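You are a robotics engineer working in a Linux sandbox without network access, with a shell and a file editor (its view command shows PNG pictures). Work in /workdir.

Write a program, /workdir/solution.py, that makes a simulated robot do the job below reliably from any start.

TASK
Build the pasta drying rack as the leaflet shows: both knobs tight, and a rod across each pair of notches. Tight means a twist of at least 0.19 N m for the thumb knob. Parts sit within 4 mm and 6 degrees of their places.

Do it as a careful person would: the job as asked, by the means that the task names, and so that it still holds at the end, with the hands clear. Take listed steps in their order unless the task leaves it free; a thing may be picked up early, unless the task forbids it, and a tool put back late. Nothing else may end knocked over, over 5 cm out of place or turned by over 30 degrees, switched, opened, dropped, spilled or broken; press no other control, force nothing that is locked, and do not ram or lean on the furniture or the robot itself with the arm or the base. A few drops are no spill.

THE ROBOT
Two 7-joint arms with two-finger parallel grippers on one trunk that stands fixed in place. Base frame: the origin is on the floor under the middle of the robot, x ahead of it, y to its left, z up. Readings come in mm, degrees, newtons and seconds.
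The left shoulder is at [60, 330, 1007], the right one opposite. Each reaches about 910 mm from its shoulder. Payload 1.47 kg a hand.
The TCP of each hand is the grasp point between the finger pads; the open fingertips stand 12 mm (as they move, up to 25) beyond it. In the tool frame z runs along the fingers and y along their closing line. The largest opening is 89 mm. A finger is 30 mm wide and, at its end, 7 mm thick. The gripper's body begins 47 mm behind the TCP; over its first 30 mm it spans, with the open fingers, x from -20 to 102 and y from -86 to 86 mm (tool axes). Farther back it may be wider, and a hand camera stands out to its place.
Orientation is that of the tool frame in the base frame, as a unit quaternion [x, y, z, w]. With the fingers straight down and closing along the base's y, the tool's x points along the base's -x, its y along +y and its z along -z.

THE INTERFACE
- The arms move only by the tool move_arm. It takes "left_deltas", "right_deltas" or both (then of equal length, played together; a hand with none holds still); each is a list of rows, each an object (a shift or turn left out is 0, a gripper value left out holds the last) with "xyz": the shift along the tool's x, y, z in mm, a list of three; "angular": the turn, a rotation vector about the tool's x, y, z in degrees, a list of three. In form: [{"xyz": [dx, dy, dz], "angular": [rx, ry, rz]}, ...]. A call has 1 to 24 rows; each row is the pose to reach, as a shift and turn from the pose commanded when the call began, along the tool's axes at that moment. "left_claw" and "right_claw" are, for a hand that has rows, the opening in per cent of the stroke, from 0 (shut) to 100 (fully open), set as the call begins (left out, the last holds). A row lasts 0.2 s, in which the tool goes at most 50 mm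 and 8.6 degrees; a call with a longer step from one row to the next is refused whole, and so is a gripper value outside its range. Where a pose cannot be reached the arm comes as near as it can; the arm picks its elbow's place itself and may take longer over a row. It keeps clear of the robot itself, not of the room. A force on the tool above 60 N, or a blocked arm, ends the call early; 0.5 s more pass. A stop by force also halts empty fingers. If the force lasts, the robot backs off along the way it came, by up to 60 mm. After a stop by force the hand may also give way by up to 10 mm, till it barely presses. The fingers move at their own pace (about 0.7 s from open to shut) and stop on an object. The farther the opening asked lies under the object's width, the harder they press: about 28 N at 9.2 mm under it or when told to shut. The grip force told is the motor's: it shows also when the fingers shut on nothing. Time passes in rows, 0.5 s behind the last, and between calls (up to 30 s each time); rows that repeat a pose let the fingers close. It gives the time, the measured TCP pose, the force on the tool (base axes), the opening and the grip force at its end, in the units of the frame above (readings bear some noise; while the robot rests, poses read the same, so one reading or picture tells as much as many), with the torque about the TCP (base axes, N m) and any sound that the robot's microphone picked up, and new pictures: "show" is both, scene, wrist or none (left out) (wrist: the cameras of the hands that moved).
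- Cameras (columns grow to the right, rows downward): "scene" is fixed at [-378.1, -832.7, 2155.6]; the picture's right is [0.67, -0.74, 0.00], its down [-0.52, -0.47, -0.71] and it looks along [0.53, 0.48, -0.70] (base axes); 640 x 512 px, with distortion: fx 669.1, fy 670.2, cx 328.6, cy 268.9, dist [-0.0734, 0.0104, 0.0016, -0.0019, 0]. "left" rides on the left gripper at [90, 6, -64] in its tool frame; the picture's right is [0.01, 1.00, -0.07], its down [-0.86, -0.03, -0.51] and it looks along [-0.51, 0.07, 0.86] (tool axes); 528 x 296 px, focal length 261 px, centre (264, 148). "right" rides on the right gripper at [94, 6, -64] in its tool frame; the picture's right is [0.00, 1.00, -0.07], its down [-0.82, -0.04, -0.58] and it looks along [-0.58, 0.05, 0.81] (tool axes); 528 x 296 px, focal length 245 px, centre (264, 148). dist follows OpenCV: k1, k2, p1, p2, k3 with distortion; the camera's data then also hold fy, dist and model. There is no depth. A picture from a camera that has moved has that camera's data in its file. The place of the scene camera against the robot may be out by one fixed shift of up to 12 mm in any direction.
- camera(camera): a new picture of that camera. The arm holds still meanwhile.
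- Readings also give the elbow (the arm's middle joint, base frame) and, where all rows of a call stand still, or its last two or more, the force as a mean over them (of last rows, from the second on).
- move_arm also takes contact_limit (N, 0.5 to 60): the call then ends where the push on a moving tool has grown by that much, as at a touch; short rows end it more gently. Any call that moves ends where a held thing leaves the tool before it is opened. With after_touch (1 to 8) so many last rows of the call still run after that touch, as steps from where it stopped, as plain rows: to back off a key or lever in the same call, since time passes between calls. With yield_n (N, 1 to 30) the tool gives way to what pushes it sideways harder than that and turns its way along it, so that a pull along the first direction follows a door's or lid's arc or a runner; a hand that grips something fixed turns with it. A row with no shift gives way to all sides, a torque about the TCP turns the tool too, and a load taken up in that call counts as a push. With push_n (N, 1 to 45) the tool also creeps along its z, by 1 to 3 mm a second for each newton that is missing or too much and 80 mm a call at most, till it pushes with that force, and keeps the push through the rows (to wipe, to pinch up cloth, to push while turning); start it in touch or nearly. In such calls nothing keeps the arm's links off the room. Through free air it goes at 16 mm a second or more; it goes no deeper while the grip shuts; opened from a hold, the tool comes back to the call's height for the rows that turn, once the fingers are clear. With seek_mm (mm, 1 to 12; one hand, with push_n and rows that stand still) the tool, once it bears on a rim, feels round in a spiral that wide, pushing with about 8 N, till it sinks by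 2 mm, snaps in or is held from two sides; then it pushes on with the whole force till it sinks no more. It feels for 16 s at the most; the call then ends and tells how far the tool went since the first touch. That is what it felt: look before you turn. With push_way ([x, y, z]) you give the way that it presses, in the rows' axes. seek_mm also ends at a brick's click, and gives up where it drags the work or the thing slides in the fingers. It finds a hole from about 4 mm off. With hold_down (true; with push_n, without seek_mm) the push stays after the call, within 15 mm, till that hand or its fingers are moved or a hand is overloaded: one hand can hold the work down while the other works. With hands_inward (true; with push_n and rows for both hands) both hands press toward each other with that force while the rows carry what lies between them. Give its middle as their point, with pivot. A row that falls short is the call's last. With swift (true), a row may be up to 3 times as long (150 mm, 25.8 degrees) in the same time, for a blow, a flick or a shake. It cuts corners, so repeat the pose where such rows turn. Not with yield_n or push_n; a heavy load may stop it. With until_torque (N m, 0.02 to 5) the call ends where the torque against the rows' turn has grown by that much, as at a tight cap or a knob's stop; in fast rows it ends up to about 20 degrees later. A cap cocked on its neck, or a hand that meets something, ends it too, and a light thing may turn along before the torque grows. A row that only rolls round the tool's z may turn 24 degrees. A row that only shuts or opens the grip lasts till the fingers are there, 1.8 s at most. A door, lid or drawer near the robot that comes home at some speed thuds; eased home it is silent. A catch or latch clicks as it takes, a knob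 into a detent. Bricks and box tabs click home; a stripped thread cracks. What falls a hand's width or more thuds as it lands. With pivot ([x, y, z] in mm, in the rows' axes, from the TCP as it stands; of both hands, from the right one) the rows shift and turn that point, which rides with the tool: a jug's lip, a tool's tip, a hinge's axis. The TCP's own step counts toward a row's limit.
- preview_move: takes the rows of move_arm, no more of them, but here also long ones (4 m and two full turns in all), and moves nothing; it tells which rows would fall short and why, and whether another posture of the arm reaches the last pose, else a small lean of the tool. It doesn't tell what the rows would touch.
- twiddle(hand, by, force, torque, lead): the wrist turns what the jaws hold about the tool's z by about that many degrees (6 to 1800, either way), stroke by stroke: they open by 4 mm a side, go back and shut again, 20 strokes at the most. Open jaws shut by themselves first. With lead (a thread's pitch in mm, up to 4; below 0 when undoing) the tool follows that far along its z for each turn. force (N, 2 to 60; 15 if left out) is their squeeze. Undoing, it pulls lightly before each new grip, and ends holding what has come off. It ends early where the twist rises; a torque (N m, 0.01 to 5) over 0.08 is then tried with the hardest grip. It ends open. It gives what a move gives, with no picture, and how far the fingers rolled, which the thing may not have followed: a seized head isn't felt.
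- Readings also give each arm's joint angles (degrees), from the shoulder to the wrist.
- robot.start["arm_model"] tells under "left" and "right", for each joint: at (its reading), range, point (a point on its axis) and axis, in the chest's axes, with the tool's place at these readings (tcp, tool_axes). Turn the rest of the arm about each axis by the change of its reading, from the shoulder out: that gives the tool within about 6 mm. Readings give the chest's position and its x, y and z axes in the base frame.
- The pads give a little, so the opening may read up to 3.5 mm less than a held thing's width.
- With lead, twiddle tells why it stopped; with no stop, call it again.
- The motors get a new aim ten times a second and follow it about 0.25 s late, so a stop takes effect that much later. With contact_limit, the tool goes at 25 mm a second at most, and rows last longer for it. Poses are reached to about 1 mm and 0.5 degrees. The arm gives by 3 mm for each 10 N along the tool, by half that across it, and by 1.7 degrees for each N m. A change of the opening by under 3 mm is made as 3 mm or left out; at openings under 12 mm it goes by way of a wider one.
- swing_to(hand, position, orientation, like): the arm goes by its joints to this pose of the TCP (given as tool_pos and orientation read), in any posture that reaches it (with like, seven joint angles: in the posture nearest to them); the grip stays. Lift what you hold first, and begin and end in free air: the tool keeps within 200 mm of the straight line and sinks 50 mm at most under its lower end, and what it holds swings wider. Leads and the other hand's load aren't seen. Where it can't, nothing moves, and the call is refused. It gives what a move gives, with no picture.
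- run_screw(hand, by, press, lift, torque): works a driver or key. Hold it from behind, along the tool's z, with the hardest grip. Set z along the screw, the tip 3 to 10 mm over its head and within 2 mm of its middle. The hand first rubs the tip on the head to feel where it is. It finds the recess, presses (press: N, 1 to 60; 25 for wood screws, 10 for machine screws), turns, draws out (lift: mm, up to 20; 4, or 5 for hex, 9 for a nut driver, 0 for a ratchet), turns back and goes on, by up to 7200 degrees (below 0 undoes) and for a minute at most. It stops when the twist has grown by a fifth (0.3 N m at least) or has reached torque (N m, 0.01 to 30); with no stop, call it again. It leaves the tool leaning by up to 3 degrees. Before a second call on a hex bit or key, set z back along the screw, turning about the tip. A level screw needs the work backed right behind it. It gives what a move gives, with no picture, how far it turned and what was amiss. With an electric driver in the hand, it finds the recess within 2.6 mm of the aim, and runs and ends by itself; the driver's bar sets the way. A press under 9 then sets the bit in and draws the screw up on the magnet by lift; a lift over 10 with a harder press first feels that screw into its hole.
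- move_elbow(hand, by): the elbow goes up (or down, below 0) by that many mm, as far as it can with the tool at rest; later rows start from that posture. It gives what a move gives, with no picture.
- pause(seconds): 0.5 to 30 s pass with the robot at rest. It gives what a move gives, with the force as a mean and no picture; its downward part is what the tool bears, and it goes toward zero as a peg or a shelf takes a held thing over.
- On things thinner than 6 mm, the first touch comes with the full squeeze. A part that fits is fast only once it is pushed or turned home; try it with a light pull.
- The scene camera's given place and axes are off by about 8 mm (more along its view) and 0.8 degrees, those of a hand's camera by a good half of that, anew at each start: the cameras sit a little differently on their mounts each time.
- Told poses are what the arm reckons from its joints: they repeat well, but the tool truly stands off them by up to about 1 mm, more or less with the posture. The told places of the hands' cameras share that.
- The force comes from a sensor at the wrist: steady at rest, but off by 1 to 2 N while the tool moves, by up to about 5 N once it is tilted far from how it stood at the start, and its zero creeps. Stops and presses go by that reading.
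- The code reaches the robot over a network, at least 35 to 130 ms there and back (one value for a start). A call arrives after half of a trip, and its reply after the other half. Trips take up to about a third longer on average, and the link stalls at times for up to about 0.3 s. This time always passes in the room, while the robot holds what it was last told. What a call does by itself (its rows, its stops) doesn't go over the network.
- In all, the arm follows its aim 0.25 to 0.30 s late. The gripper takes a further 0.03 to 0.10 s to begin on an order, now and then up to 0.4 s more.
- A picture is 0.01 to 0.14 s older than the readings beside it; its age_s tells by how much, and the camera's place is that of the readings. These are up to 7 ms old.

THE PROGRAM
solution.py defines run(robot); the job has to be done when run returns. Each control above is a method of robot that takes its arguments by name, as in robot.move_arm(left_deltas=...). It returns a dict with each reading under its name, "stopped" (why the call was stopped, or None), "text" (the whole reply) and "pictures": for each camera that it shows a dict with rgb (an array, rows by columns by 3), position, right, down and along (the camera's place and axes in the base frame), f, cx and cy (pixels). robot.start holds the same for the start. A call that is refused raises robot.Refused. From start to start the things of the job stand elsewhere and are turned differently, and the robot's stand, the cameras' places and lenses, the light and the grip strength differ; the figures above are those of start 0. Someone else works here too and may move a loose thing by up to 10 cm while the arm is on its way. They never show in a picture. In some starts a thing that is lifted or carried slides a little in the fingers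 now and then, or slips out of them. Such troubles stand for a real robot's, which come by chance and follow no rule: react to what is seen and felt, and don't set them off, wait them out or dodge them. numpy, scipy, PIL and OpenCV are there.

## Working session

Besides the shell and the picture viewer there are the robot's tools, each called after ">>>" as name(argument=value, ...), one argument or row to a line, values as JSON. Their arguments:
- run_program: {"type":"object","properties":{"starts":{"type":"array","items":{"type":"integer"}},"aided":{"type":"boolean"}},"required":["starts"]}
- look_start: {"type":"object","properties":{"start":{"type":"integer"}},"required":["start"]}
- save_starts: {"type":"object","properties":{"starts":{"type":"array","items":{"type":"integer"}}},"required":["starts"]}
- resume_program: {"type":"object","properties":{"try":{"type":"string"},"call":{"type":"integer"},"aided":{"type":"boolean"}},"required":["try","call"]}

Start 0 reads:
t: 0.0
left_tool_pos: [463.4, 652.2, 1101.7]
left_orientation: [0.0, 1.0, 0.0, 0.0]
left_ft_force: [0.0, 0.0, 0.0]
left_torque: [0.0, 0.0, 0.0]
left_gripper_width: 88.9
left_grasp_force: 0.1
left_joint angles: [-12.8, 9.3, -29.0, 84.8, 4.5, 87.0, 138.3]
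left_elbow: [145.0, 374.9, 1289.0]
right_tool_pos: [388.6, -251.4, 1070.4]
right_orientation: [0.0, 1.0, 0.0, 0.0]
right_ft_force: [0.0, 0.0, 0.0]
right_torque: [0.0, 0.0, 0.0]
right_gripper_width: 88.9
right_grasp_force: 0.1
right_joint angles: [63.4, -36.4, -36.0, 125.0, -20.5, 86.1, -145.5]
right_elbow: [24.8, -469.0, 1268.0]
chest position: [0.1, 0.1, 1007.0]
chest axes: [[1.0, 0.0002, 0.0], [-0.0002, 1.0, 0.0], [0.0, 0.0, 1.0]]
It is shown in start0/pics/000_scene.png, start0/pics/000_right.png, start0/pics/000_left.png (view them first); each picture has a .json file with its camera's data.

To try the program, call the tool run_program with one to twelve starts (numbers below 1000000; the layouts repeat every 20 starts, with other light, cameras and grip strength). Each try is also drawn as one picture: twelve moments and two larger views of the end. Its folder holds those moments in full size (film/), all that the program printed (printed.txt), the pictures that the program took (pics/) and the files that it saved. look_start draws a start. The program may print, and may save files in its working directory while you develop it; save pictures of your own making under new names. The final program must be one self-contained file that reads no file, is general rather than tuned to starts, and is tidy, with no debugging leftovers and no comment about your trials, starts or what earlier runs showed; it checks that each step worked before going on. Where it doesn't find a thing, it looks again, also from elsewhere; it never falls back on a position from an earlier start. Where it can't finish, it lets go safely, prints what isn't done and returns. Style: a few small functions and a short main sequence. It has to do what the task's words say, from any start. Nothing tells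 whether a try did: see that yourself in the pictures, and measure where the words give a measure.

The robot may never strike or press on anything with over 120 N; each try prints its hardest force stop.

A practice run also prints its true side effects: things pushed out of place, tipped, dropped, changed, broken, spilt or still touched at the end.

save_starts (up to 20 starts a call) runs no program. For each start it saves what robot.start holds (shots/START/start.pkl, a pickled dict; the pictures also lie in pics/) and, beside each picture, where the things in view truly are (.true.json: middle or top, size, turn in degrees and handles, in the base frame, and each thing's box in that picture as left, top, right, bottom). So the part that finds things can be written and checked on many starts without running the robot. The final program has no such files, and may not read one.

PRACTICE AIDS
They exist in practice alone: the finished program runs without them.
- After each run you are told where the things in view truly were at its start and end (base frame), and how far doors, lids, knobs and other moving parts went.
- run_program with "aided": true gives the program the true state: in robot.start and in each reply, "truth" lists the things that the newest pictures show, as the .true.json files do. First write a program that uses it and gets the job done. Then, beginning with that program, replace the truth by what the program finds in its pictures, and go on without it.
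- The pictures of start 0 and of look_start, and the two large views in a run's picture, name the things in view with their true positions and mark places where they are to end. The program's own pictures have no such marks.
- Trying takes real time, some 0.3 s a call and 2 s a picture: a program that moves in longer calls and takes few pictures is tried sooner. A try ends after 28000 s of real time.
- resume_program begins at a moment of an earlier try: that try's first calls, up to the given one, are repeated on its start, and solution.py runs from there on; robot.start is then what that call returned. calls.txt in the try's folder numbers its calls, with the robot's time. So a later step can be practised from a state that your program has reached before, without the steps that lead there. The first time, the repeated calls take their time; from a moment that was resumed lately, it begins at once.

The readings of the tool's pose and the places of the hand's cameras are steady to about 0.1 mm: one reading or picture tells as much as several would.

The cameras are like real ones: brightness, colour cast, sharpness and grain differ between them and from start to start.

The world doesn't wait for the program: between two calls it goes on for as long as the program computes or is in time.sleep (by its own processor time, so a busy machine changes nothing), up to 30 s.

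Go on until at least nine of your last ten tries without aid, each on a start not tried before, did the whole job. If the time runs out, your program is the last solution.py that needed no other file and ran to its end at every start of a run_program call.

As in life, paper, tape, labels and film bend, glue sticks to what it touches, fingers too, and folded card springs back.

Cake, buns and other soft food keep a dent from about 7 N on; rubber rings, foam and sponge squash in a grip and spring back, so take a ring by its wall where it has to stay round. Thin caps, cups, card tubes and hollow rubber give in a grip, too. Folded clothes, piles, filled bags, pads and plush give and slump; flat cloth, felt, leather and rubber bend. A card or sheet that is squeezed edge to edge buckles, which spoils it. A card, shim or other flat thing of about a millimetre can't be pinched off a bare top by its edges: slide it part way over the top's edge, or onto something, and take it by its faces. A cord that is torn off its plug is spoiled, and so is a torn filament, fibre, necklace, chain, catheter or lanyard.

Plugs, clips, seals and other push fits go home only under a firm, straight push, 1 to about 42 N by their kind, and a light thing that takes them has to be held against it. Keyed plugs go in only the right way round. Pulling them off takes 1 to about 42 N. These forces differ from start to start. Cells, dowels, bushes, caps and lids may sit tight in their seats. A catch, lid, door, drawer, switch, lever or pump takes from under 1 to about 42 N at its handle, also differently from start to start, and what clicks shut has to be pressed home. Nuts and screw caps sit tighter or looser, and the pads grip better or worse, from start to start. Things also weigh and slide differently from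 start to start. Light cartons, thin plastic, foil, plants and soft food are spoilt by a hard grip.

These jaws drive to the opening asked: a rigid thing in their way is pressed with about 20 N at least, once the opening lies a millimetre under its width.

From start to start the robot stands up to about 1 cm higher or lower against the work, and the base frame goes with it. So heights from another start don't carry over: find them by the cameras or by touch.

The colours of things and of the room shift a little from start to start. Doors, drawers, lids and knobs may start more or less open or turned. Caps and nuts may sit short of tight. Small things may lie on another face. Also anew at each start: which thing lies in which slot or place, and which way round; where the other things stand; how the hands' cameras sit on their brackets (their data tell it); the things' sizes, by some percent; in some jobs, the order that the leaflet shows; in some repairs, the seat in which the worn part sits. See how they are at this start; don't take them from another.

```bash
cd /workdir && ls -laR . | head -50 && cat start0/pics/*.json; nproc; python3 -c "import cv2, scipy, numpy; print(cv2.__version__, scipy.__version__, numpy.__version__)"
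```

```text
.:
total 16
drwxr-xr-x  4 agent agent 4096 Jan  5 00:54 .
drwxr-xr-x 22 root  root  4096 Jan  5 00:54 ..
drwxr-xr-x  2 agent agent 4096 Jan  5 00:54 pics
drwxr-xr-x  3 agent agent 4096 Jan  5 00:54 start0

./pics:
total 8
drwxr-xr-x 2 agent agent 4096 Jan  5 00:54 .
drwxr-xr-x 4 agent agent 4096 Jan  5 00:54 ..

./start0:
total 12
drwxr-xr-x 3 agent agent 4096 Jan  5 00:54 .
drwxr-xr-x 4 agent agent 4096 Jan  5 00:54 ..
drwxr-xr-x 2 agent agent 4096 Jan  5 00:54 pics

./start0/pics:
total 864
drwxr-xr-x 2 agent agent   4096 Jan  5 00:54 .
drwxr-xr-x 3 agent agent   4096 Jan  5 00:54 ..
-rw-r--r-- 1 agent agent    194 Jan  1  1970 000_left.json
-rw-r--r-- 1 agent agent 189051 Jan  1  1970 000_left.png
-rw-r--r-- 1 agent agent    197 Jan  1  1970 000_right.json
-rw-r--r-- 1 agent agent 239284 Jan  1  1970 000_right.png
-rw-r--r-- 1 agent agent    276 Jan  1  1970 000_scene.json
-rw-r--r-- 1 agent agent 426132 Jan  1  1970 000_scene.png
{"position": [374.4, 658.7, 1167.0], "right": [-0.0121, 0.9972, 0.0746], "down": [0.8578, -0.028, 0.5133], "along": [0.514, 0.0702, -0.855], "f": 260.8, "cx": 264.0, "cy": 148.0, "age_s": 0.036}{"position": [295.2, -244.7, 1133.3], "right": [0.0023, 0.9976, 0.0692], "down": [0.8153, -0.0419, 0.5775], "along": [0.5791, 0.0551, -0.8134], "f": 244.8, "cx": 264.0, "cy": 148.0, "age_s": 0.046}{"position": [-378.1, -832.7, 2155.6], "right": [0.668, -0.7441, 0.0], "down": [-0.5212, -0.4679, -0.7137], "along": [0.5311, 0.4768, -0.7005], "f": 669.1, "cx": 328.6, "cy": 268.9, "fy": 670.2, "dist": [-0.0734, 0.0104, 0.0016, -0.0019, 0], "model": "radial", "age_s": 0.054}2
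4.12.0 1.16.1 2.3.5
```

View /workdir/start0/pics/000_scene.png

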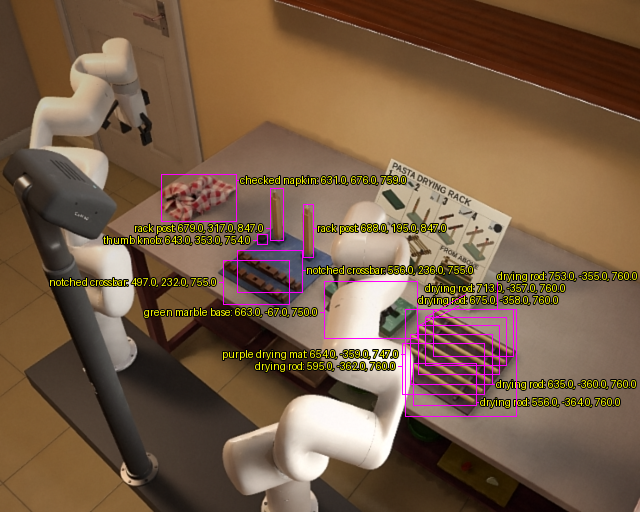

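View /workdir/start0/pics/000_right.png

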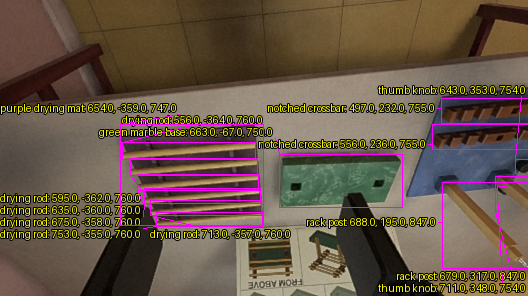

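View /workdir/start0/pics/000_left.png

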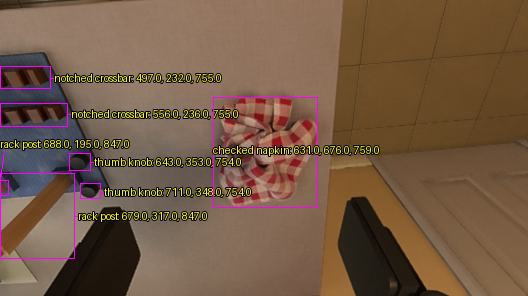

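>>> save_starts(
  starts=[0,1,2,3,4,5,6,7,8,9,10,11,12,13,14,15,16,17,18,19],
)

```text
shots/0: start.pkl, pics/000_scene.true.json, pics/000_right.true.json, pics/000_left.true.json
shots/1: start.pkl, pics/000_scene.true.json, pics/000_right.true.json, pics/000_left.true.json
shots/2: start.pkl, pics/000_scene.true.json, pics/000_right.true.json, pics/000_left.true.json
shots/3: start.pkl, pics/000_scene.true.json, pics/000_right.true.json, pics/000_left.true.json
shots/4: start.pkl, pics/000_scene.true.json, pics/000_right.true.json, pics/000_left.true.json
shots/5: start.pkl, pics/000_scene.true.json, pics/000_right.true.json, pics/000_left.true.json
shots/6: start.pkl, pics/000_scene.true.json, pics/000_right.true.json, pics/000_left.true.json
shots/7: start.pkl, pics/000_scene.true.json, pics/000_right.true.json, pics/000_left.true.json
shots/8: start.pkl, pics/000_scene.true.json, pics/000_right.true.json, pics/000_left.true.json
shots/9: start.pkl, pics/000_scene.true.json, pics/000_right.true.json, pics/000_left.true.json
shots/10: start.pkl, pics/000_scene.true.json, pics/000_right.true.json, pics/000_left.true.json
shots/11: start.pkl, pics/000_scene.true.json, pics/000_right.true.json, pics/000_left.true.json
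shots/12: start.pkl, pics/000_scene.true.json, pics/000_right.true.json, pics/000_left.true.json
shots/13: start.pkl, pics/000_scene.true.json, pics/000_right.true.json, pics/000_left.true.json
shots/14: start.pkl, pics/000_scene.true.json, pics/000_right.true.json, pics/000_left.true.json
shots/15: start.pkl, pics/000_scene.true.json, pics/000_right.true.json, pics/000_left.true.json
shots/16: start.pkl, pics/000_scene.true.json, pics/000_right.true.json, pics/000_left.true.json
shots/17: start.pkl, pics/000_scene.true.json, pics/000_right.true.json, pics/000_left.true.json
shots/18: start.pkl, pics/000_scene.true.json, pics/000_right.true.json, pics/000_left.true.json
shots/19: start.pkl, pics/000_scene.true.json, pics/000_right.true.json, pics/000_left.true.json
```

>>> look_start(
  start=1,
)

```text
t: 0.0
left_tool_pos: [414.4, 268.2, 1031.7]
left_orientation: [0.0, 1.0, 0.001, -0.002]
left_ft_force: [0.0, 0.0, 0.0]
left_torque: [0.0, 0.0, 0.0]
left_gripper_width: 88.8
left_grasp_force: 0.1
left_joint angles: [25.1, -23.7, -12.7, 128.8, -5.3, 74.6, -165.1]
left_elbow: [0.9, 371.0, 1295.9]
right_tool_pos: [381.6, -88.6, 1117.2]
right_orientation: [0.0, 1.0, 0.0, 0.0]
right_ft_force: [0.0, 0.0, 0.0]
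right_torque: [0.0, 0.0, 0.0]
right_gripper_width: 88.8
right_grasp_force: 0.0
right_joint angles: [45.5, -14.1, -7.3, 106.9, -1.8, 87.1, -141.4]
right_elbow: [50.0, -350.0, 1304.0]
chest position: [-0.1, 0.0, 1007.1]
chest axes: [[1.0, 0.0002, 0.0], [-0.0002, 1.0, 0.0], [0.0, 0.0, 1.0]]
pictures: runs/002_start1/pics/000_scene.png, runs/002_start1/pics/000_right.png, runs/002_start1/pics/000_left.png
```

```bash
cd /workdir && cat shots/0/pics/000_scene.true.json; echo; cat shots/0/pics/000_right.true.json; ls shots/0/pics; python3 -c "
import pickle
d=pickle.load(open('shots/0/start.pkl','rb'))
for k,v in d.items():
    if k=='pictures':
        for c,p in v.items(): print(c,{kk:(vv if kk!='rgb' else vv.shape) for kk,vv in p.items()})
    else: print(k,':',v)
"
```

```text
{"time_s": 0.0, "things": [{"name": "green marble base", "centre": [663.0, -67.0, 750.0], "size": [244.0, 122.0, 28.0], "yaw": -91.0, "tilt": 0, "foot_top_z": [736.0, 764.0], "box": [324, 281, 417, 338]}, {"name": "rack post", "centre": [679.0, 317.0, 847.0], "size": [20.0, 20.0, 206.0], "yaw": -89.0, "tilt": 0, "foot_top_z": [744.0, 950.0], "box": [270, 188, 283, 240]}, {"name": "notched crossbar", "centre": [497.0, 232.0, 755.0], "size": [236.0, 22.0, 22.0], "yaw": -86.0, "tilt": 0, "foot_top_z": [744.0, 766.0], "box": [223, 260, 289, 304]}, {"name": "rack post", "centre": [688.0, 195.0, 847.0], "size": [20.0, 20.0, 206.0], "yaw": -86.0, "tilt": 0, "foot_top_z": [744.0, 950.0], "box": [303, 204, 313, 257]}, {"name": "notched crossbar", "centre": [556.0, 236.0, 755.0], "size": [236.0, 22.0, 22.0], "yaw": -86.0, "tilt": 0, "foot_top_z": [744.0, 766.0], "box": [237, 250, 302, 292]}, {"name": "drying rod", "centre": [556.0, -364.0, 760.0], "size": [12.0, 12.0, 244.0], "yaw": -177.0, "tilt": 90, "foot_top_z":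 [753.0, 767.0], "box": [413, 363, 476, 405]}, {"name": "drying rod", "centre": [595.0, -362.0, 760.0], "size": [12.0, 12.0, 244.0], "yaw": -177.0, "tilt": 90, "foot_top_z": [753.0, 767.0], "box": [402, 343, 484, 394]}, {"name": "drying rod", "centre": [635.0, -360.0, 760.0], "size": [12.0, 12.0, 244.0], "yaw": -177.0, "tilt": 90, "foot_top_z": [753.0, 767.0], "box": [410, 334, 492, 384]}, {"name": "drying rod", "centre": [675.0, -358.0, 760.0], "size": [12.0, 12.0, 244.0], "yaw": -177.0, "tilt": 90, "foot_top_z": [753.0, 767.0], "box": [418, 325, 499, 374]}, {"name": "drying rod", "centre": [713.0, -357.0, 760.0], "size": [12.0, 12.0, 244.0], "yaw": 3.0, "tilt": 90, "foot_top_z": [753.0, 767.0], "box": [425, 317, 506, 365]}, {"name": "drying rod", "centre": [753.0, -355.0, 760.0], "size": [12.0, 12.0, 244.0], "yaw": 3.0, "tilt": 90, "foot_top_z": [753.0, 767.0], "box": [433, 309, 513, 356]}, {"name": "thumb knob", "centre": [711.0, 348.0, 754.0], "size": [28.0, 28.0, 20.0], "yaw": 105.0, "tilt": 0, "foot_top_z": [744.0, 764.0]}, {"name": "thumb knob", "centre": [643.0, 353.0, 754.0], "size": [28.0, 28.0, 20.0], "yaw": 165.0, "tilt": 0, "foot_top_z": [744.0, 764.0], "box": [257, 234, 267, 244]}, {"name": "checked napkin", "centre": [631.0, 676.0, 759.0], "corners": [[542.0, 739.0, 736.0], [542.0, 620.0, 742.0], [775.0, 619.0, 736.0], [753.0, 739.0, 745.0]], "top_z": 808.0, "own_corners": [[607.0, 609.0, 736.0], [533.0, 704.0, 742.0], [583.0, 759.0, 736.0], [767.0, 636.0, 736.0]], "lies_open": 0.27, "box": [161, 174, 236, 221]}, {"name": "purple drying mat", "centre": [654.0, -359.0, 747.0], "size": [250.0, 260.0, 22.0], "yaw": -87.0, "tilt": 0, "foot_top_z": [735.0, 758.0], "box": [405, 309, 516, 416]}]}
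{"time_s": 0.0, "things": [{"name": "green marble base", "centre": [663.0, -67.0, 750.0], "size": [244.0, 122.0, 28.0], "yaw": -91.0, "tilt": 0, "foot_top_z": [736.0, 764.0], "box": [279, 154, 402, 207]}, {"name": "rack post", "centre": [679.0, 317.0, 847.0], "size": [20.0, 20.0, 206.0], "yaw": -89.0, "tilt": 0, "foot_top_z": [744.0, 950.0], "box": [495, 176, 528, 211]}, {"name": "notched crossbar", "centre": [497.0, 232.0, 755.0], "size": [236.0, 22.0, 22.0], "yaw": -86.0, "tilt": 0, "foot_top_z": [744.0, 766.0], "box": [441, 98, 528, 123]}, {"name": "rack post", "centre": [688.0, 195.0, 847.0], "size": [20.0, 20.0, 206.0], "yaw": -86.0, "tilt": 0, "foot_top_z": [744.0, 950.0], "box": [442, 182, 528, 268]}, {"name": "notched crossbar", "centre": [556.0, 236.0, 755.0], "size": [236.0, 22.0, 22.0], "yaw": -86.0, "tilt": 0, "foot_top_z": [744.0, 766.0], "box": [432, 124, 528, 149]}, {"name": "drying rod", "centre": [556.0, -364.0, 760.0], "size": [12.0, 12.0, 244.0], "yaw": -177.0, "tilt": 90, "foot_top_z": [753.0, 767.0], "box": [122, 142, 255, 159]}, {"name": "drying rod", "centre": [595.0, -362.0, 760.0], "size": [12.0, 12.0, 244.0], "yaw": -177.0, "tilt": 90, "foot_top_z": [753.0, 767.0], "box": [130, 158, 257, 175]}, {"name": "drying rod", "centre": [635.0, -360.0, 760.0], "size": [12.0, 12.0, 244.0], "yaw": -177.0, "tilt": 90, "foot_top_z": [753.0, 767.0], "box": [137, 174, 258, 190]}, {"name": "drying rod", "centre": [675.0, -358.0, 760.0], "size": [12.0, 12.0, 244.0], "yaw": -177.0, "tilt": 90, "foot_top_z": [753.0, 767.0], "box": [144, 188, 260, 203]}, {"name": "drying rod", "centre": [713.0, -357.0, 760.0], "size": [12.0, 12.0, 244.0], "yaw": 3.0, "tilt": 90, "foot_top_z": [753.0, 767.0], "box": [150, 200, 261, 215]}, {"name": "drying rod", "centre": [753.0, -355.0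, 760.0], "size": [12.0, 12.0, 244.0], "yaw": 3.0, "tilt": 90, "foot_top_z": [753.0, 767.0], "box": [156, 212, 262, 226]}, {"name": "thumb knob", "centre": [711.0, 348.0, 754.0], "size": [28.0, 28.0, 20.0], "yaw": 105.0, "tilt": 0, "foot_top_z": [744.0, 764.0], "box": [497, 186, 507, 195]}, {"name": "thumb knob", "centre": [643.0, 353.0, 754.0], "size": [28.0, 28.0, 20.0], "yaw": 165.0, "tilt": 0, "foot_top_z": [744.0, 764.0], "box": [515, 159, 528, 173]}, {"name": "checked napkin", "centre": [631.0, 676.0, 759.0], "corners": [[542.0, 739.0, 736.0], [542.0, 620.0, 742.0], [775.0, 619.0, 736.0], [753.0, 739.0, 745.0]], "top_z": 808.0, "own_corners": [[607.0, 609.0, 736.0], [533.0, 704.0, 742.0], [583.0, 759.0, 736.0], [767.0, 636.0, 736.0]], "lies_open": 0.27}, {"name": "purple drying mat", "centre": [654.0, -359.0, 747.0], "size": [250.0, 260.0, 22.0], "yaw": -87.0, "tilt": 0, "foot_top_z": [735.0, 758.0], "box": [120, 124, 263, 225]}]}000_left.json
000_left.png
000_left.true.json
000_right.json
000_right.png
000_right.true.json
000_scene.json
000_scene.png
000_scene.true.json
stopped : None
text : t: 0.0
left_tool_pos: [463.4, 652.2, 1101.7]
left_orientation: [0.0, 1.0, 0.0, 0.0]
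left_ft_force: [0.0, 0.0, 0.0]
left_torque: [0.0, 0.0, 0.0]
left_gripper_width: 88.9
left_grasp_force: 0.1
left_joint angles: [-12.8, 9.3, -29.0, 84.8, 4.5, 87.0, 138.3]
left_elbow: [145.0, 374.9, 1289.0]
right_tool_pos: [388.6, -251.4, 1070.4]
right_orientation: [0.0, 1.0, 0.0, 0.0]
right_ft_force: [0.0, 0.0, 0.0]
right_torque: [0.0, 0.0, 0.0]
right_gripper_width: 88.9
right_grasp_force: 0.1
right_joint angles: [63.4, -36.4, -36.0, 125.0, -20.5, 86.1, -145.5]
right_elbow: [24.8, -469.0, 1268.0]
chest position: [0.1, 0.1, 1007.0]
chest axes: [[1.0, 0.0002, 0.0], [-0.0002, 1.0, 0.0], [0.0, 0.0, 1.0]]
t : 0.0
left_tool_pos : [463.4, 652.2, 1101.7]
left_orientation : [0.0, 1.0, 0.0, 0.0]
left_ft_force : [0.0, 0.0, 0.0]
left_torque : [0.0, 0.0, 0.0]
left_gripper_width : 88.9
left_grasp_force : 0.1
left_joint angles : [-12.8, 9.3, -29.0, 84.8, 4.5, 87.0, 138.3]
left_elbow : [145.0, 374.9, 1289.0]
right_tool_pos : [388.6, -251.4, 1070.4]
right_orientation : [0.0, 1.0, 0.0, 0.0]
right_ft_force : [0.0, 0.0, 0.0]
right_torque : [0.0, 0.0, 0.0]
right_gripper_width : 88.9
right_grasp_force : 0.1
right_joint angles : [63.4, -36.4, -36.0, 125.0, -20.5, 86.1, -145.5]
right_elbow : [24.8, -469.0, 1268.0]
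chest position : [0.1, 0.1, 1007.0]
chest axes : [[1.0, 0.0002, 0.0], [-0.0002, 1.0, 0.0], [0.0, 0.0, 1.0]]
scene {'position': array([-378.1, -832.7, 2155.6]), 'right': array([ 0.668 , -0.7441,  0.    ]), 'down': array([-0.5212, -0.4679, -0.7137]), 'along': array([ 0.5311,  0.4768, -0.7005]), 'f': 669.1, 'cx': 328.6, 'cy': 268.9, 'fy': 670.2, 'dist': array([-0.0734,  0.0104,  0.0016, -0.0019,  0.    ]), 'model': 'radial', 'age_s': 0.054, 'rgb': (512, 640, 3)}
right {'position': array([ 295.2, -244.7, 1133.3]), 'right': array([0.0023, 0.9976, 0.0692]), 'down': array([ 0.8153, -0.0419,  0.5775]), 'along': array([ 0.5791,  0.0551, -0.8134]), 'f': 244.8, 'cx': 264.0, 'cy': 148.0, 'age_s': 0.046, 'rgb': (296, 528, 3)}
left {'position': array([ 374.4,  658.7, 1167. ]), 'right': array([-0.0121,  0.9972,  0.0746]), 'down': array([ 0.8578, -0.028 ,  0.5133]), 'along': array([ 0.514 ,  0.0702, -0.855 ]), 'f': 260.8, 'cx': 264.0, 'cy': 148.0, 'age_s': 0.036, 'rgb': (296, 528, 3)}
arm_model : {'left': {'at': [-12.84, 9.28, -29.0, 84.83, 4.49, 87.0, 138.26], 'range': [[-175.0, 175.0], [-116.0, 118.0], [-175.0, 175.0], [-3.0, 181.0], [-175.0, 175.0], [-95.0, 178.0], [-175.0, 175.0]], 'point': [[60.0, 330.0, 0.0], [60.0, 330.0, 0.0], [106.1, 340.5, 289.2], [144.6, 375.4, 281.8], [406.8, 601.3, 341.2], [406.8, 601.3, 341.2], [463.5, 652.0, 244.3]], 'axis': [[0.0, 0.0, -1.0], [-0.2223, 0.975, 0.0], [-0.1573, -0.0359, -0.9869], [-0.661, 0.7463, 0.0782], [-0.7449, -0.6652, 0.0516], [-0.666, 0.7459, 0.0], [-0.0005, -0.0005, 1.0]], 'slides': [False, False, False, False, False, False, False], 'tcp': [463.6, 652.1, 94.5], 'tool_axes': [[-1.0, -0.0003, -0.0005], [-0.0003, 1.0, 0.0005], [0.0005, 0.0005, -1.0]]}, 'right': {'at': [63.37, -36.43, -36.0, 125.01, -20.46, 86.07, -145.49], 'range': [[-175.0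, 175.0], [-116.0, 118.0], [-175.0, 175.0], [-3.0, 181.0], [-175.0, 175.0], [-95.0, 178.0], [-175.0, 175.0]], 'point': [[60.0, -330.0, 0.0], [60.0, -330.0, 0.0], [-18.0, -485.5, 235.7], [24.9, -468.8, 261.0], [325.9, -294.7, 310.0], [325.9, -294.7, 310.0], [388.5, -251.6, 213.1]], 'axis': [[0.0, 0.0, 1.0], [-0.8939, 0.4482, 0.0], [-0.2662, -0.5309, 0.8046], [-0.5112, 0.7854, 0.3491], [0.822, 0.5654, -0.0682], [-0.5667, 0.8239, 0.0003], [0.0001, 0.0004, -1.0]], 'slides': [False, False, False, False, False, False, False], 'tcp': [388.5, -251.5, 63.3], 'tool_axes': [[-1.0, -0.0001, -0.0001], [-0.0001, 1.0, 0.0004], [0.0001, 0.0004, -1.0]]}}
```

View /workdir/runs/002_start1/pics/000_scene.png

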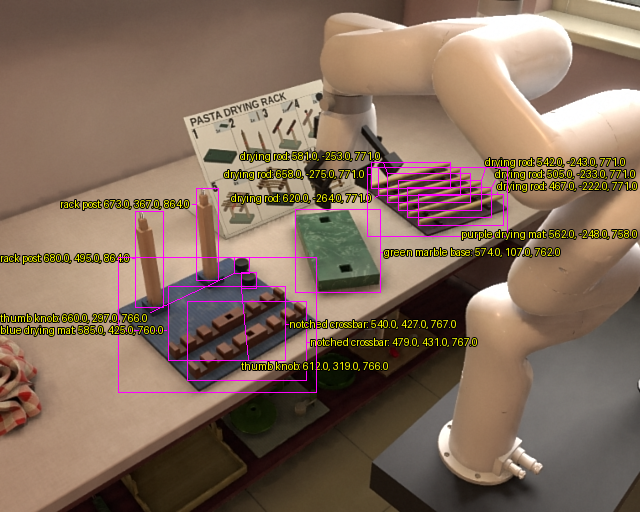

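```bash
cd /workdir && mkdir -p dev && cat > dev/summ.py <<'E'
import json,pickle,sys,numpy as np
for s in range(20):
    d=pickle.load(open(f'shots/{s}/start.pkl','rb'))
    th={}
    for c in ('scene','left','right'):
        for t in json.load(open(f'shots/{s}/pics/000_{c}.true.json'))['things']:
            th[(t['name'],tuple(t.get('centre',t.get('top',[0]))))]=t
    print('==',s,'L',d['left_tool_pos'],'R',d['right_tool_pos'],'cam',d['pictures']['scene']['position'], d['pictures']['scene']['f'], d['pictures']['left']['f'],d['pictures']['right']['f'])
    rods=[]
    for (n,c),t in sorted(th.items()):
        if n=='drying rod': rods.append(t); continue
        print('  ',n[:22],[int(x) for x in c],[int(x) for x in t.get('size',[])],t.get('yaw'),t.get('tilt') or '', end=';')
    print('\n   rods',len(rods),rods[0]['centre'],rods[-1]['centre'],rods[0]['size'],rods[0]['yaw'])
E
python3 dev/summ.py
python3 - <<'E'
import pickle,numpy as np,cv2
ims=[pickle.load(open(f'/workdir/shots/{s}/start.pkl','rb'))['pictures']['scene']['rgb'] for s in range(20)]
for k in range(2):
    a=[cv2.resize(i,(480,384),interpolation=cv2.INTER_AREA) for i in ims[k*10:k*10+10]]+[np.zeros((384,480,3),np.uint8)]*2
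    m=np.vstack([np.hstack(a[r*4:r*4+4]) for r in range(3)])
    cv2.imwrite(f'/workdir/dev/scenes{k}.png',m[:,:,::-1])
E
```

```text
== 0 L [463.4, 652.2, 1101.7] R [388.6, -251.4, 1070.4] cam [-378.1 -832.7 2155.6] 669.1 260.8 244.8
   checked napkin [631, 676, 759] [] None ;   green marble base [663, -67, 750] [244, 122, 28] -91.0 ;   notched crossbar [497, 232, 755] [236, 22, 22] -86.0 ;   notched crossbar [556, 236, 755] [236, 22, 22] -86.0 ;   purple drying mat [654, -359, 747] [250, 260, 22] -87.0 ;   rack post [679, 317, 847] [20, 20, 206] -89.0 ;   rack post [688, 195, 847] [20, 20, 206] -86.0 ;   thumb knob [643, 353, 754] [28, 28, 20] 165.0 ;   thumb knob [711, 348, 754] [28, 28, 20] 105.0 ;
   rods 6 [556.0, -364.0, 760.0] [753.0, -355.0, 760.0] [12.0, 12.0, 244.0] -177.0
== 1 L [414.4, 268.2, 1031.7] R [381.6, -88.6, 1117.2] cam [-207.6  982.  1570. ] 649.4 247.9 259.2
   blue drying mat [585, 425, 760] [267, 277, 26] -93.0 ;   green marble base [574, 107, 762] [256, 128, 30] -33.0 ;   notched crossbar [479, 431, 767] [248, 23, 23] -93.0 ;   notched crossbar [540, 427, 767] [248, 23, 23] -93.0 ;   purple drying mat [562, -248, 758] [251, 261, 21] -105.0 ;   rack post [673, 367, 864] [21, 21, 217] -93.0 ;   rack post [680, 495, 864] [21, 21, 217] 84.0 ;   thumb knob [612, 319, 766] [30, 30, 21] 30.0 ;   thumb knob [660, 297, 766] [30, 30, 21] -71.0 ;
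   rods 6 [467.0, -222.0, 771.0] [658.0, -275.0, 771.0] [13.0, 13.0, 256.0] 165.0
== 2 L [275.6, 667.7, 1089.0] R [460.6, -44.9, 1106.1] cam [  26.9   90.3 1878.3] 555.3 238.7 238.4
   blue drying mat [368, 456, 760] [262, 273, 25] -87.0 ;   checked napkin [399, 873, 770] [] None ;   green marble base [443, 119, 762] [252, 126, 29] -100.0 ;   notched crossbar [263, 450, 767] [243, 23, 23] -87.0 ;   notched crossbar [324, 454, 767] [243, 23, 23] -87.0 ;   purple drying mat [469, -243, 759] [231, 240, 23] -54.0 ;   rack post [453, 534, 862] [21, 21, 213] 93.0 ;   rack post [460, 408, 862] [21, 21, 213] -87.0 ;   thumb knob [399, 342, 766] [29, 29, 21] -126.0 ;   thumb knob [509, 569, 761] [29, 29, 21] -100.0 86;
   rods 6 [393.0, -296.0, 773.0] [544.0, -189.0, 773.0] [13.0, 13.0, 252.0] 36.0
== 3 L [420.3, 193.4, 1072.8] R [417.3, -198.9, 1013.8] cam [  66.5 -141.4 1806.7] 544.0 224.2 229.8
   blue drying mat [428, 372, 757] [246, 255, 24] -98.0 ;   green marble base [459, 46, 758] [236, 118, 28] -134.0 ;   notched crossbar [330, 386, 763] [228, 22, 22] -98.0 ;   notched crossbar [387, 378, 763] [228, 22, 22] -98.0 ;   pasta rack leaflet [725, 92, 885] [445, 204, 281] -94.0 ;   purple drying mat [429, -292, 756] [250, 260, 23] -95.0 ;   rack post [503, 311, 852] [20, 20, 199] -98.0 ;   rack post [520, 428, 852] [20, 20, 199] 86.0 ;   thumb knob [417, 258, 762] [28, 28, 20] 15.0 ;   thumb knob [473, 273, 762] [28, 28, 20] -34.0 ;
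   rods 6 [330.0, -283.0, 770.0] [528.0, -302.0, 770.0] [12.0, 12.0, 236.0] 175.0
== 4 L [364.7, 144.0, 1099.6] R [478.4, -132.0, 1004.7] cam [  75.9  999.2 1800.1] 643.0 238.4 234.9
   blue drying mat [459, 359, 751] [244, 253, 23] -95.0 ;   green marble base [410, 37, 753] [234, 117, 27] 165.0 ;   notched crossbar [312, 458, 750] [226, 21, 21] -100.0 ;   notched crossbar [418, 362, 758] [226, 21, 21] -95.0 ;   pasta rack leaflet [713, -11, 877] [436, 200, 276] -94.0 ;   purple drying mat [418, -226, 750] [248, 257, 22] -82.0 ;   rack post [537, 303, 846] [19, 19, 198] -95.0 ;   rack post [547, 420, 846] [19, 19, 198] 85.0 ;   thumb knob [366, 255, 757] [27, 27, 19] -67.0 ;   thumb knob [578, 217, 750] [27, 27, 19] -147.0 7;
   rods 6 [319.0, -241.0, 763.0] [517.0, -212.0, 763.0] [12.0, 12.0, 234.0] 8.0
== 5 L [408.1, 217.5, 1092.2] R [613.2, -259.0, 998.3] cam [  57.9  -79.4 1774.9] 640.8 242.9 267.6
   blue drying mat [407, 308, 742] [241, 251, 23] -87.0 ;   green marble base [414, 13, 744] [232, 116, 27] -88.0 ;   notched crossbar [311, 302, 749] [224, 21, 21] -87.0 ;   notched crossbar [367, 305, 749] [224, 21, 21] -87.0 ;   pasta rack leaflet [692, -69, 857] [400, 183, 253] -92.0 ;   purple drying mat [435, -280, 741] [256, 266, 21] -90.0 ;   rack post [485, 380, 836] [19, 19, 196] 93.0 ;   rack post [492, 265, 836] [19, 19, 196] -87.0 ;   thumb knob [521, 316, 748] [27, 27, 19] -116.0 ;   thumb knob [555, 272, 744] [27, 27, 19] 93.0 86;
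   rods 6 [331.0, -279.0, 754.0] [538.0, -280.0, 754.0] [12.0, 12.0, 232.0] 0.0
== 6 L [419.7, 196.0, 1045.5] R [427.2, -177.7, 1064.4] cam [  93.7 1035.6 1570.6] 655.9 224.7 256.8
   blue drying mat [513, 348, 757] [235, 245, 23] -94.0 ;   green marble base [533, 104, 759] [226, 113, 26] -173.0 ;   notched crossbar [420, 354, 764] [218, 21, 21] -94.0 ;   notched crossbar [474, 350, 764] [218, 21, 21] -94.0 ;   purple drying mat [505, -305, 756] [232, 241, 20] -79.0 ;   rack post [590, 295, 849] [19, 19, 191] -94.0 ;   rack post [598, 408, 849] [19, 19, 191] 86.0 ;   thumb knob [661, 242, 755] [26, 26, 19] 102.0 ;   thumb knob [663, 287, 755] [26, 26, 19] 14.0 ;
   rods 6 [413.0, -322.0, 768.0] [596.0, -288.0, 768.0] [11.0, 11.0, 226.0] 11.0
== 7 L [353.7, 168.2, 1103.8] R [442.8, -134.8, 1051.2] cam [  99.8  697.5 1483.4] 597.3 268.7 266.1
   blue drying mat [549, 340, 758] [267, 278, 26] -96.0 ;   green marble base [530, 6, 760] [256, 128, 30] -3.0 ;   notched crossbar [443, 352, 766] [248, 24, 24] -96.0 ;   notched crossbar [504, 345, 766] [248, 24, 24] -96.0 ;   pasta rack leaflet [787, 0, 869] [392, 180, 248] -90.0 ;   purple drying mat [460, -235, 757] [238, 247, 22] -105.0 ;   rack post [634, 278, 862] [21, 21, 217] -96.0 ;   rack post [647, 405, 862] [21, 21, 217] 84.0 ;   thumb knob [562, 251, 765] [30, 30, 21] 70.0 ;   thumb knob [697, 327, 760] [30, 30, 21] 96.0 86;
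   rods 6 [369.0, -211.0, 770.0] [552.0, -260.0, 770.0] [13.0, 13.0, 256.0] 165.0
== 8 L [395.9, 239.8, 1041.3] R [447.7, -116.9, 1020.9] cam [ 327.6  764.8 1486.9] 491.9 233.3 227.2
   blue drying mat [558, 402, 751] [257, 268, 25] -85.0 ;   green marble base [591, 118, 753] [247, 124, 29] -170.0 ;   notched crossbar [455, 394, 758] [239, 23, 23] -85.0 ;   notched crossbar [515, 399, 758] [239, 23, 23] -85.0 ;   purple drying mat [610, -253, 749] [235, 244, 20] -72.0 ;   rack post [639, 482, 852] [21, 21, 209] 11.0 ;   rack post [650, 359, 852] [21, 21, 209] -85.0 ;   thumb knob [593, 289, 757] [29, 29, 21] -143.0 ;   thumb knob [752, 287, 749] [29, 29, 21] -164.0 180;
   rods 6 [521.0, -283.0, 762.0] [700.0, -224.0, 762.0] [12.0, 12.0, 247.0] 18.0
== 9 L [404.2, 225.3, 1102.6] R [361.3, -150.8, 1104.5] cam [ 157.7  699.6 1490.4] 604.9 252.0 249.0
   blue drying mat [587, 360, 761] [261, 271, 25] -96.0 ;   green marble base [584, 55, 763] [250, 125, 29] -57.0 ;   notched crossbar [483, 371, 768] [242, 23, 23] -96.0 ;   notched crossbar [543, 364, 768] [242, 23, 23] -96.0 ;   purple drying mat [542, -240, 759] [242, 252, 21] -95.0 ;   rack post [669, 298, 862] [21, 21, 212] -96.0 ;   rack post [683, 423, 862] [21, 21, 212] 84.0 ;   thumb knob [554, 222, 760] [29, 29, 21] 78.0 6;   thumb knob [708, 250, 767] [29, 29, 21] 103.0 ;
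   rods 6 [444.0, -232.0, 772.0] [639.0, -247.0, 772.0] [13.0, 13.0, 250.0] -5.0
== 10 L [431.9, 166.2, 1059.5] R [416.8, -200.5, 1055.9] cam [ -39.6 -461.2 1554.3] 592.5 231.2 230.2
   blue drying mat [465, 375, 743] [237, 247, 23] -93.0 ;   green marble base [474, 38, 745] [228, 114, 27] 3.0 ;   notched crossbar [371, 381, 750] [220, 21, 21] -93.0 ;   notched crossbar [426, 378, 750] [220, 21, 21] -93.0 ;   pasta rack leaflet [747, 172, 865] [424, 194, 268] -92.0 ;   purple drying mat [424, -284, 742] [266, 276, 20] -83.0 ;   rack post [543, 324, 835] [19, 19, 192] -93.0 ;   rack post [549, 437, 835] [19, 19, 192] -94.0 ;   thumb knob [545, 224, 741] [27, 27, 19] -157.0 ;   thumb knob [577, 295, 749] [27, 27, 19] 24.0 ;
   rods 6 [319.0, -296.0, 754.0] [529.0, -272.0, 754.0] [11.0, 11.0, 228.0] -173.0
== 11 L [421.4, 192.2, 1059.5] R [432.2, -164.2, 1072.4] cam [ 165.1 -142.3 1823.3] 493.3 254.6 265.9
   blue drying mat [387, 350, 751] [238, 248, 23] -86.0 ;   green marble base [432, 37, 753] [229, 114, 27] -87.0 ;   notched crossbar [292, 343, 758] [221, 21, 21] -86.0 ;   notched crossbar [347, 347, 758] [221, 21, 21] -86.0 ;   pasta rack leaflet [709, 142, 877] [436, 200, 275] -82.0 ;   purple drying mat [459, -324, 751] [266, 277, 23] -77.0 ;   rack post [463, 423, 844] [19, 19, 194] 94.0 ;   rack post [472, 309, 844] [19, 19, 194] -86.0 ;   thumb knob [456, 252, 757] [27, 27, 19] -45.0 ;   thumb knob [504, 350, 757] [27, 27, 19] -126.0 ;
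   rods 6 [354.0, -349.0, 765.0] [563.0, -299.0, 765.0] [11.0, 11.0, 229.0] 13.0
== 12 L [450.9, 336.3, 1062.6] R [387.8, -56.3, 1076.1] cam [-181.   847.3 1135.6] 658.8 255.0 222.5
   blue drying mat [399, 449, 752] [262, 273, 25] -84.0 ;   green marble base [485, 137, 754] [252, 126, 29] -100.0 ;   notched crossbar [294, 438, 759] [243, 23, 23] -84.0 ;   notched crossbar [355, 445, 759] [243, 23, 23] -84.0 ;   pasta rack leaflet [718, 177, 874] [428, 196, 270] -85.0 ;   purple drying mat [488, -209, 750] [242, 252, 21] -92.0 ;   rack post [479, 532, 854] [21, 21, 213] 96.0 ;   rack post [493, 407, 854] [21, 21, 213] -84.0 ;   thumb knob [432, 331, 758] [29, 29, 21] -17.0 ;   thumb knob [534, 359, 758] [29, 29, 21] -75.0 ;
   rods 6 [390.0, -206.0, 763.0] [584.0, -212.0, 763.0] [13.0, 13.0, 252.0] -2.0
== 13 L [419.8, 403.7, 1037.0] R [462.7, -16.8, 1013.1] cam [  -7.8 1107.1 1655.7] 675.8 235.1 265.6
   blue drying mat [387, 414, 754] [268, 279, 26] -90.0 ;   green marble base [382, 112, 757] [258, 129, 30] 82.0 ;   notched crossbar [280, 413, 762] [249, 24, 24] -90.0 ;   notched crossbar [342, 414, 762] [249, 24, 24] -90.0 ;   pasta rack leaflet [681, 142, 876] [426, 196, 269] -90.0 ;   purple drying mat [413, -168, 752] [266, 277, 21] -90.0 ;   rack post [478, 490, 859] [21, 21, 218] 90.0 ;   rack post [479, 361, 859] [21, 21, 218] -90.0 ;   thumb knob [252, 459, 761] [30, 30, 21] 173.0 ;   thumb knob [413, 515, 761] [30, 30, 21] -3.0 ;
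   rods 6 [306.0, -168.0, 766.0] [521.0, -168.0, 766.0] [13.0, 13.0, 258.0] 0.0
== 14 L [375.2, 110.0, 1087.4] R [420.4, -194.7, 1051.1] cam [ 224.4  649.5 1393.2] 497.5 265.8 255.7
   blue drying mat [534, 266, 752] [231, 240, 22] -89.0 ;   green marble base [597, -21, 754] [222, 111, 26] 55.0 ;   notched crossbar [442, 265, 758] [214, 20, 20] -89.0 ;   notched crossbar [495, 266, 758] [214, 20, 20] -89.0 ;   purple drying mat [587, -328, 751] [237, 247, 22] -75.0 ;   rack post [612, 332, 842] [18, 18, 187] 91.0 ;   rack post [613, 221, 842] [18, 18, 187] -89.0 ;   thumb knob [541, 352, 757] [26, 26, 18] -11.0 ;   thumb knob [688, 224, 750] [26, 26, 18] 97.0 ;
   rods 6 [496.0, -353.0, 764.0] [677.0, -303.0, 764.0] [11.0, 11.0, 222.0] -165.0
== 15 L [390.7, 249.4, 1118.8] R [456.5, -76.3, 1050.1] cam [-122.  -296.8 1648.8] 641.2 262.1 269.2
   blue drying mat [378, 429, 762] [253, 263, 24] -90.0 ;   green marble base [389, 90, 764] [243, 122, 28] -175.0 ;   notched crossbar [247, 439, 769] [235, 22, 22] -92.0 ;   notched crossbar [336, 429, 769] [235, 22, 22] -90.0 ;   pasta rack leaflet [656, 211, 888] [437, 200, 276] -92.0 ;   purple drying mat [410, -191, 761] [237, 246, 23] -95.0 ;   rack post [464, 501, 861] [20, 20, 206] 94.0 ;   rack post [465, 379, 861] [20, 20, 206] -90.0 ;   thumb knob [469, 287, 760] [28, 28, 20] 132.0 ;   thumb knob [508, 458, 768] [28, 28, 20] 146.0 ;
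   rods 6 [315.0, -182.0, 775.0] [505.0, -199.0, 775.0] [12.0, 12.0, 243.0] -5.0
== 16 L [384.7, 71.0, 1088.0] R [377.6, -268.7, 1100.5] cam [ 271.   776.1 1246.7] 544.2 237.9 228.1
   blue drying mat [412, 251, 749] [260, 271, 25] -91.0 ;   green marble base [423, -15, 751] [250, 125, 29] -17.0 ;   notched crossbar [308, 253, 757] [242, 23, 23] -91.0 ;   notched crossbar [368, 252, 757] [242, 23, 23] -91.0 ;   pasta rack leaflet [701, -86, 868] [415, 190, 262] -96.0 ;   purple drying mat [415, -345, 747] [237, 247, 20] -75.0 ;   rack post [500, 198, 851] [21, 21, 211] -91.0 ;   rack post [502, 322, 851] [21, 21, 211] -2.0 ;   thumb knob [451, 342, 756] [29, 29, 21] 10.0 ;   thumb knob [532, 133, 756] [29, 29, 21] -8.0 ;
   rods 6 [322.0, -369.0, 760.0] [507.0, -320.0, 760.0] [12.0, 12.0, 250.0] 15.0
== 17 L [370.3, 127.6, 1083.0] R [435.4, -156.6, 1032.3] cam [-221.4  989.9 2119.5] 662.5 274.1 230.9
   blue drying mat [541, 341, 749] [248, 258, 24] -104.0 ;   green marble base [510, 23, 751] [238, 119, 28] -58.0 ;   notched crossbar [445, 364, 756] [230, 22, 22] -104.0 ;   notched crossbar [501, 350, 756] [230, 22, 22] -104.0 ;   purple drying mat [491, -335, 748] [231, 241, 21] -112.0 ;   rack post [612, 272, 846] [20, 20, 202] -104.0 ;   rack post [640, 388, 846] [20, 20, 202] -17.0 ;   thumb knob [578, 247, 755] [28, 28, 20] -94.0 ;   thumb knob [681, 377, 755] [28, 28, 20] -32.0 ;
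   rods 6 [406.0, -299.0, 761.0] [576.0, -370.0, 761.0] [12.0, 12.0, 238.0] 158.0
== 18 L [455.5, 82.0, 1008.9] R [410.2, -215.7, 1028.0] cam [ -94.3   79.7 2097.9] 669.1 273.9 227.7
   blue drying mat [475, 289, 756] [257, 267, 25] -94.0 ;   green marble base [491, -37, 758] [246, 123, 29] -83.0 ;   notched crossbar [373, 296, 763] [238, 23, 23] -94.0 ;   notched crossbar [432, 292, 763] [238, 23, 23] -94.0 ;   pasta rack leaflet [752, 25, 884] [445, 204, 281] -86.0 ;   purple drying mat [423, -359, 754] [237, 246, 22] -88.0 ;   rack post [558, 231, 856] [21, 21, 208] -94.0 ;   rack post [568, 354, 856] [21, 21, 208] -180.0 ;   thumb knob [510, 205, 762] [29, 29, 21] -81.0 ;   thumb knob [581, 156, 762] [29, 29, 21] -88.0 ;
   rods 6 [329.0, -362.0, 768.0] [517.0, -356.0, 768.0] [12.0, 12.0, 246.0] -178.0
== 19 L [437.7, 149.1, 1007.1] R [439.9, -143.8, 1037.4] cam [ -19.7  945.5 2217.1] 675.8 233.6 247.4
   blue drying mat [492, 335, 754] [256, 266, 25] -92.0 ;   green marble base [511, 31, 756] [246, 123, 29] 5.0 ;   notched crossbar [390, 338, 762] [237, 23, 23] -92.0 ;   notched crossbar [449, 336, 762] [237, 23, 23] -92.0 ;   pasta rack leaflet [777, -9, 871] [409, 187, 258] -94.0 ;   purple drying mat [484, -226, 752] [236, 246, 20] -85.0 ;   rack post [577, 281, 854] [20, 20, 208] -92.0 ;   rack post [581, 403, 854] [20, 20, 208] 88.0 ;   thumb knob [496, 189, 752] [29, 29, 20] 166.0 ;   thumb knob [595, 223, 761] [29, 29, 20] -77.0 ;
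   rods 6 [389.0, -235.0, 765.0] [579.0, -217.0, 765.0] [12.0, 12.0, 246.0] 5.0
```

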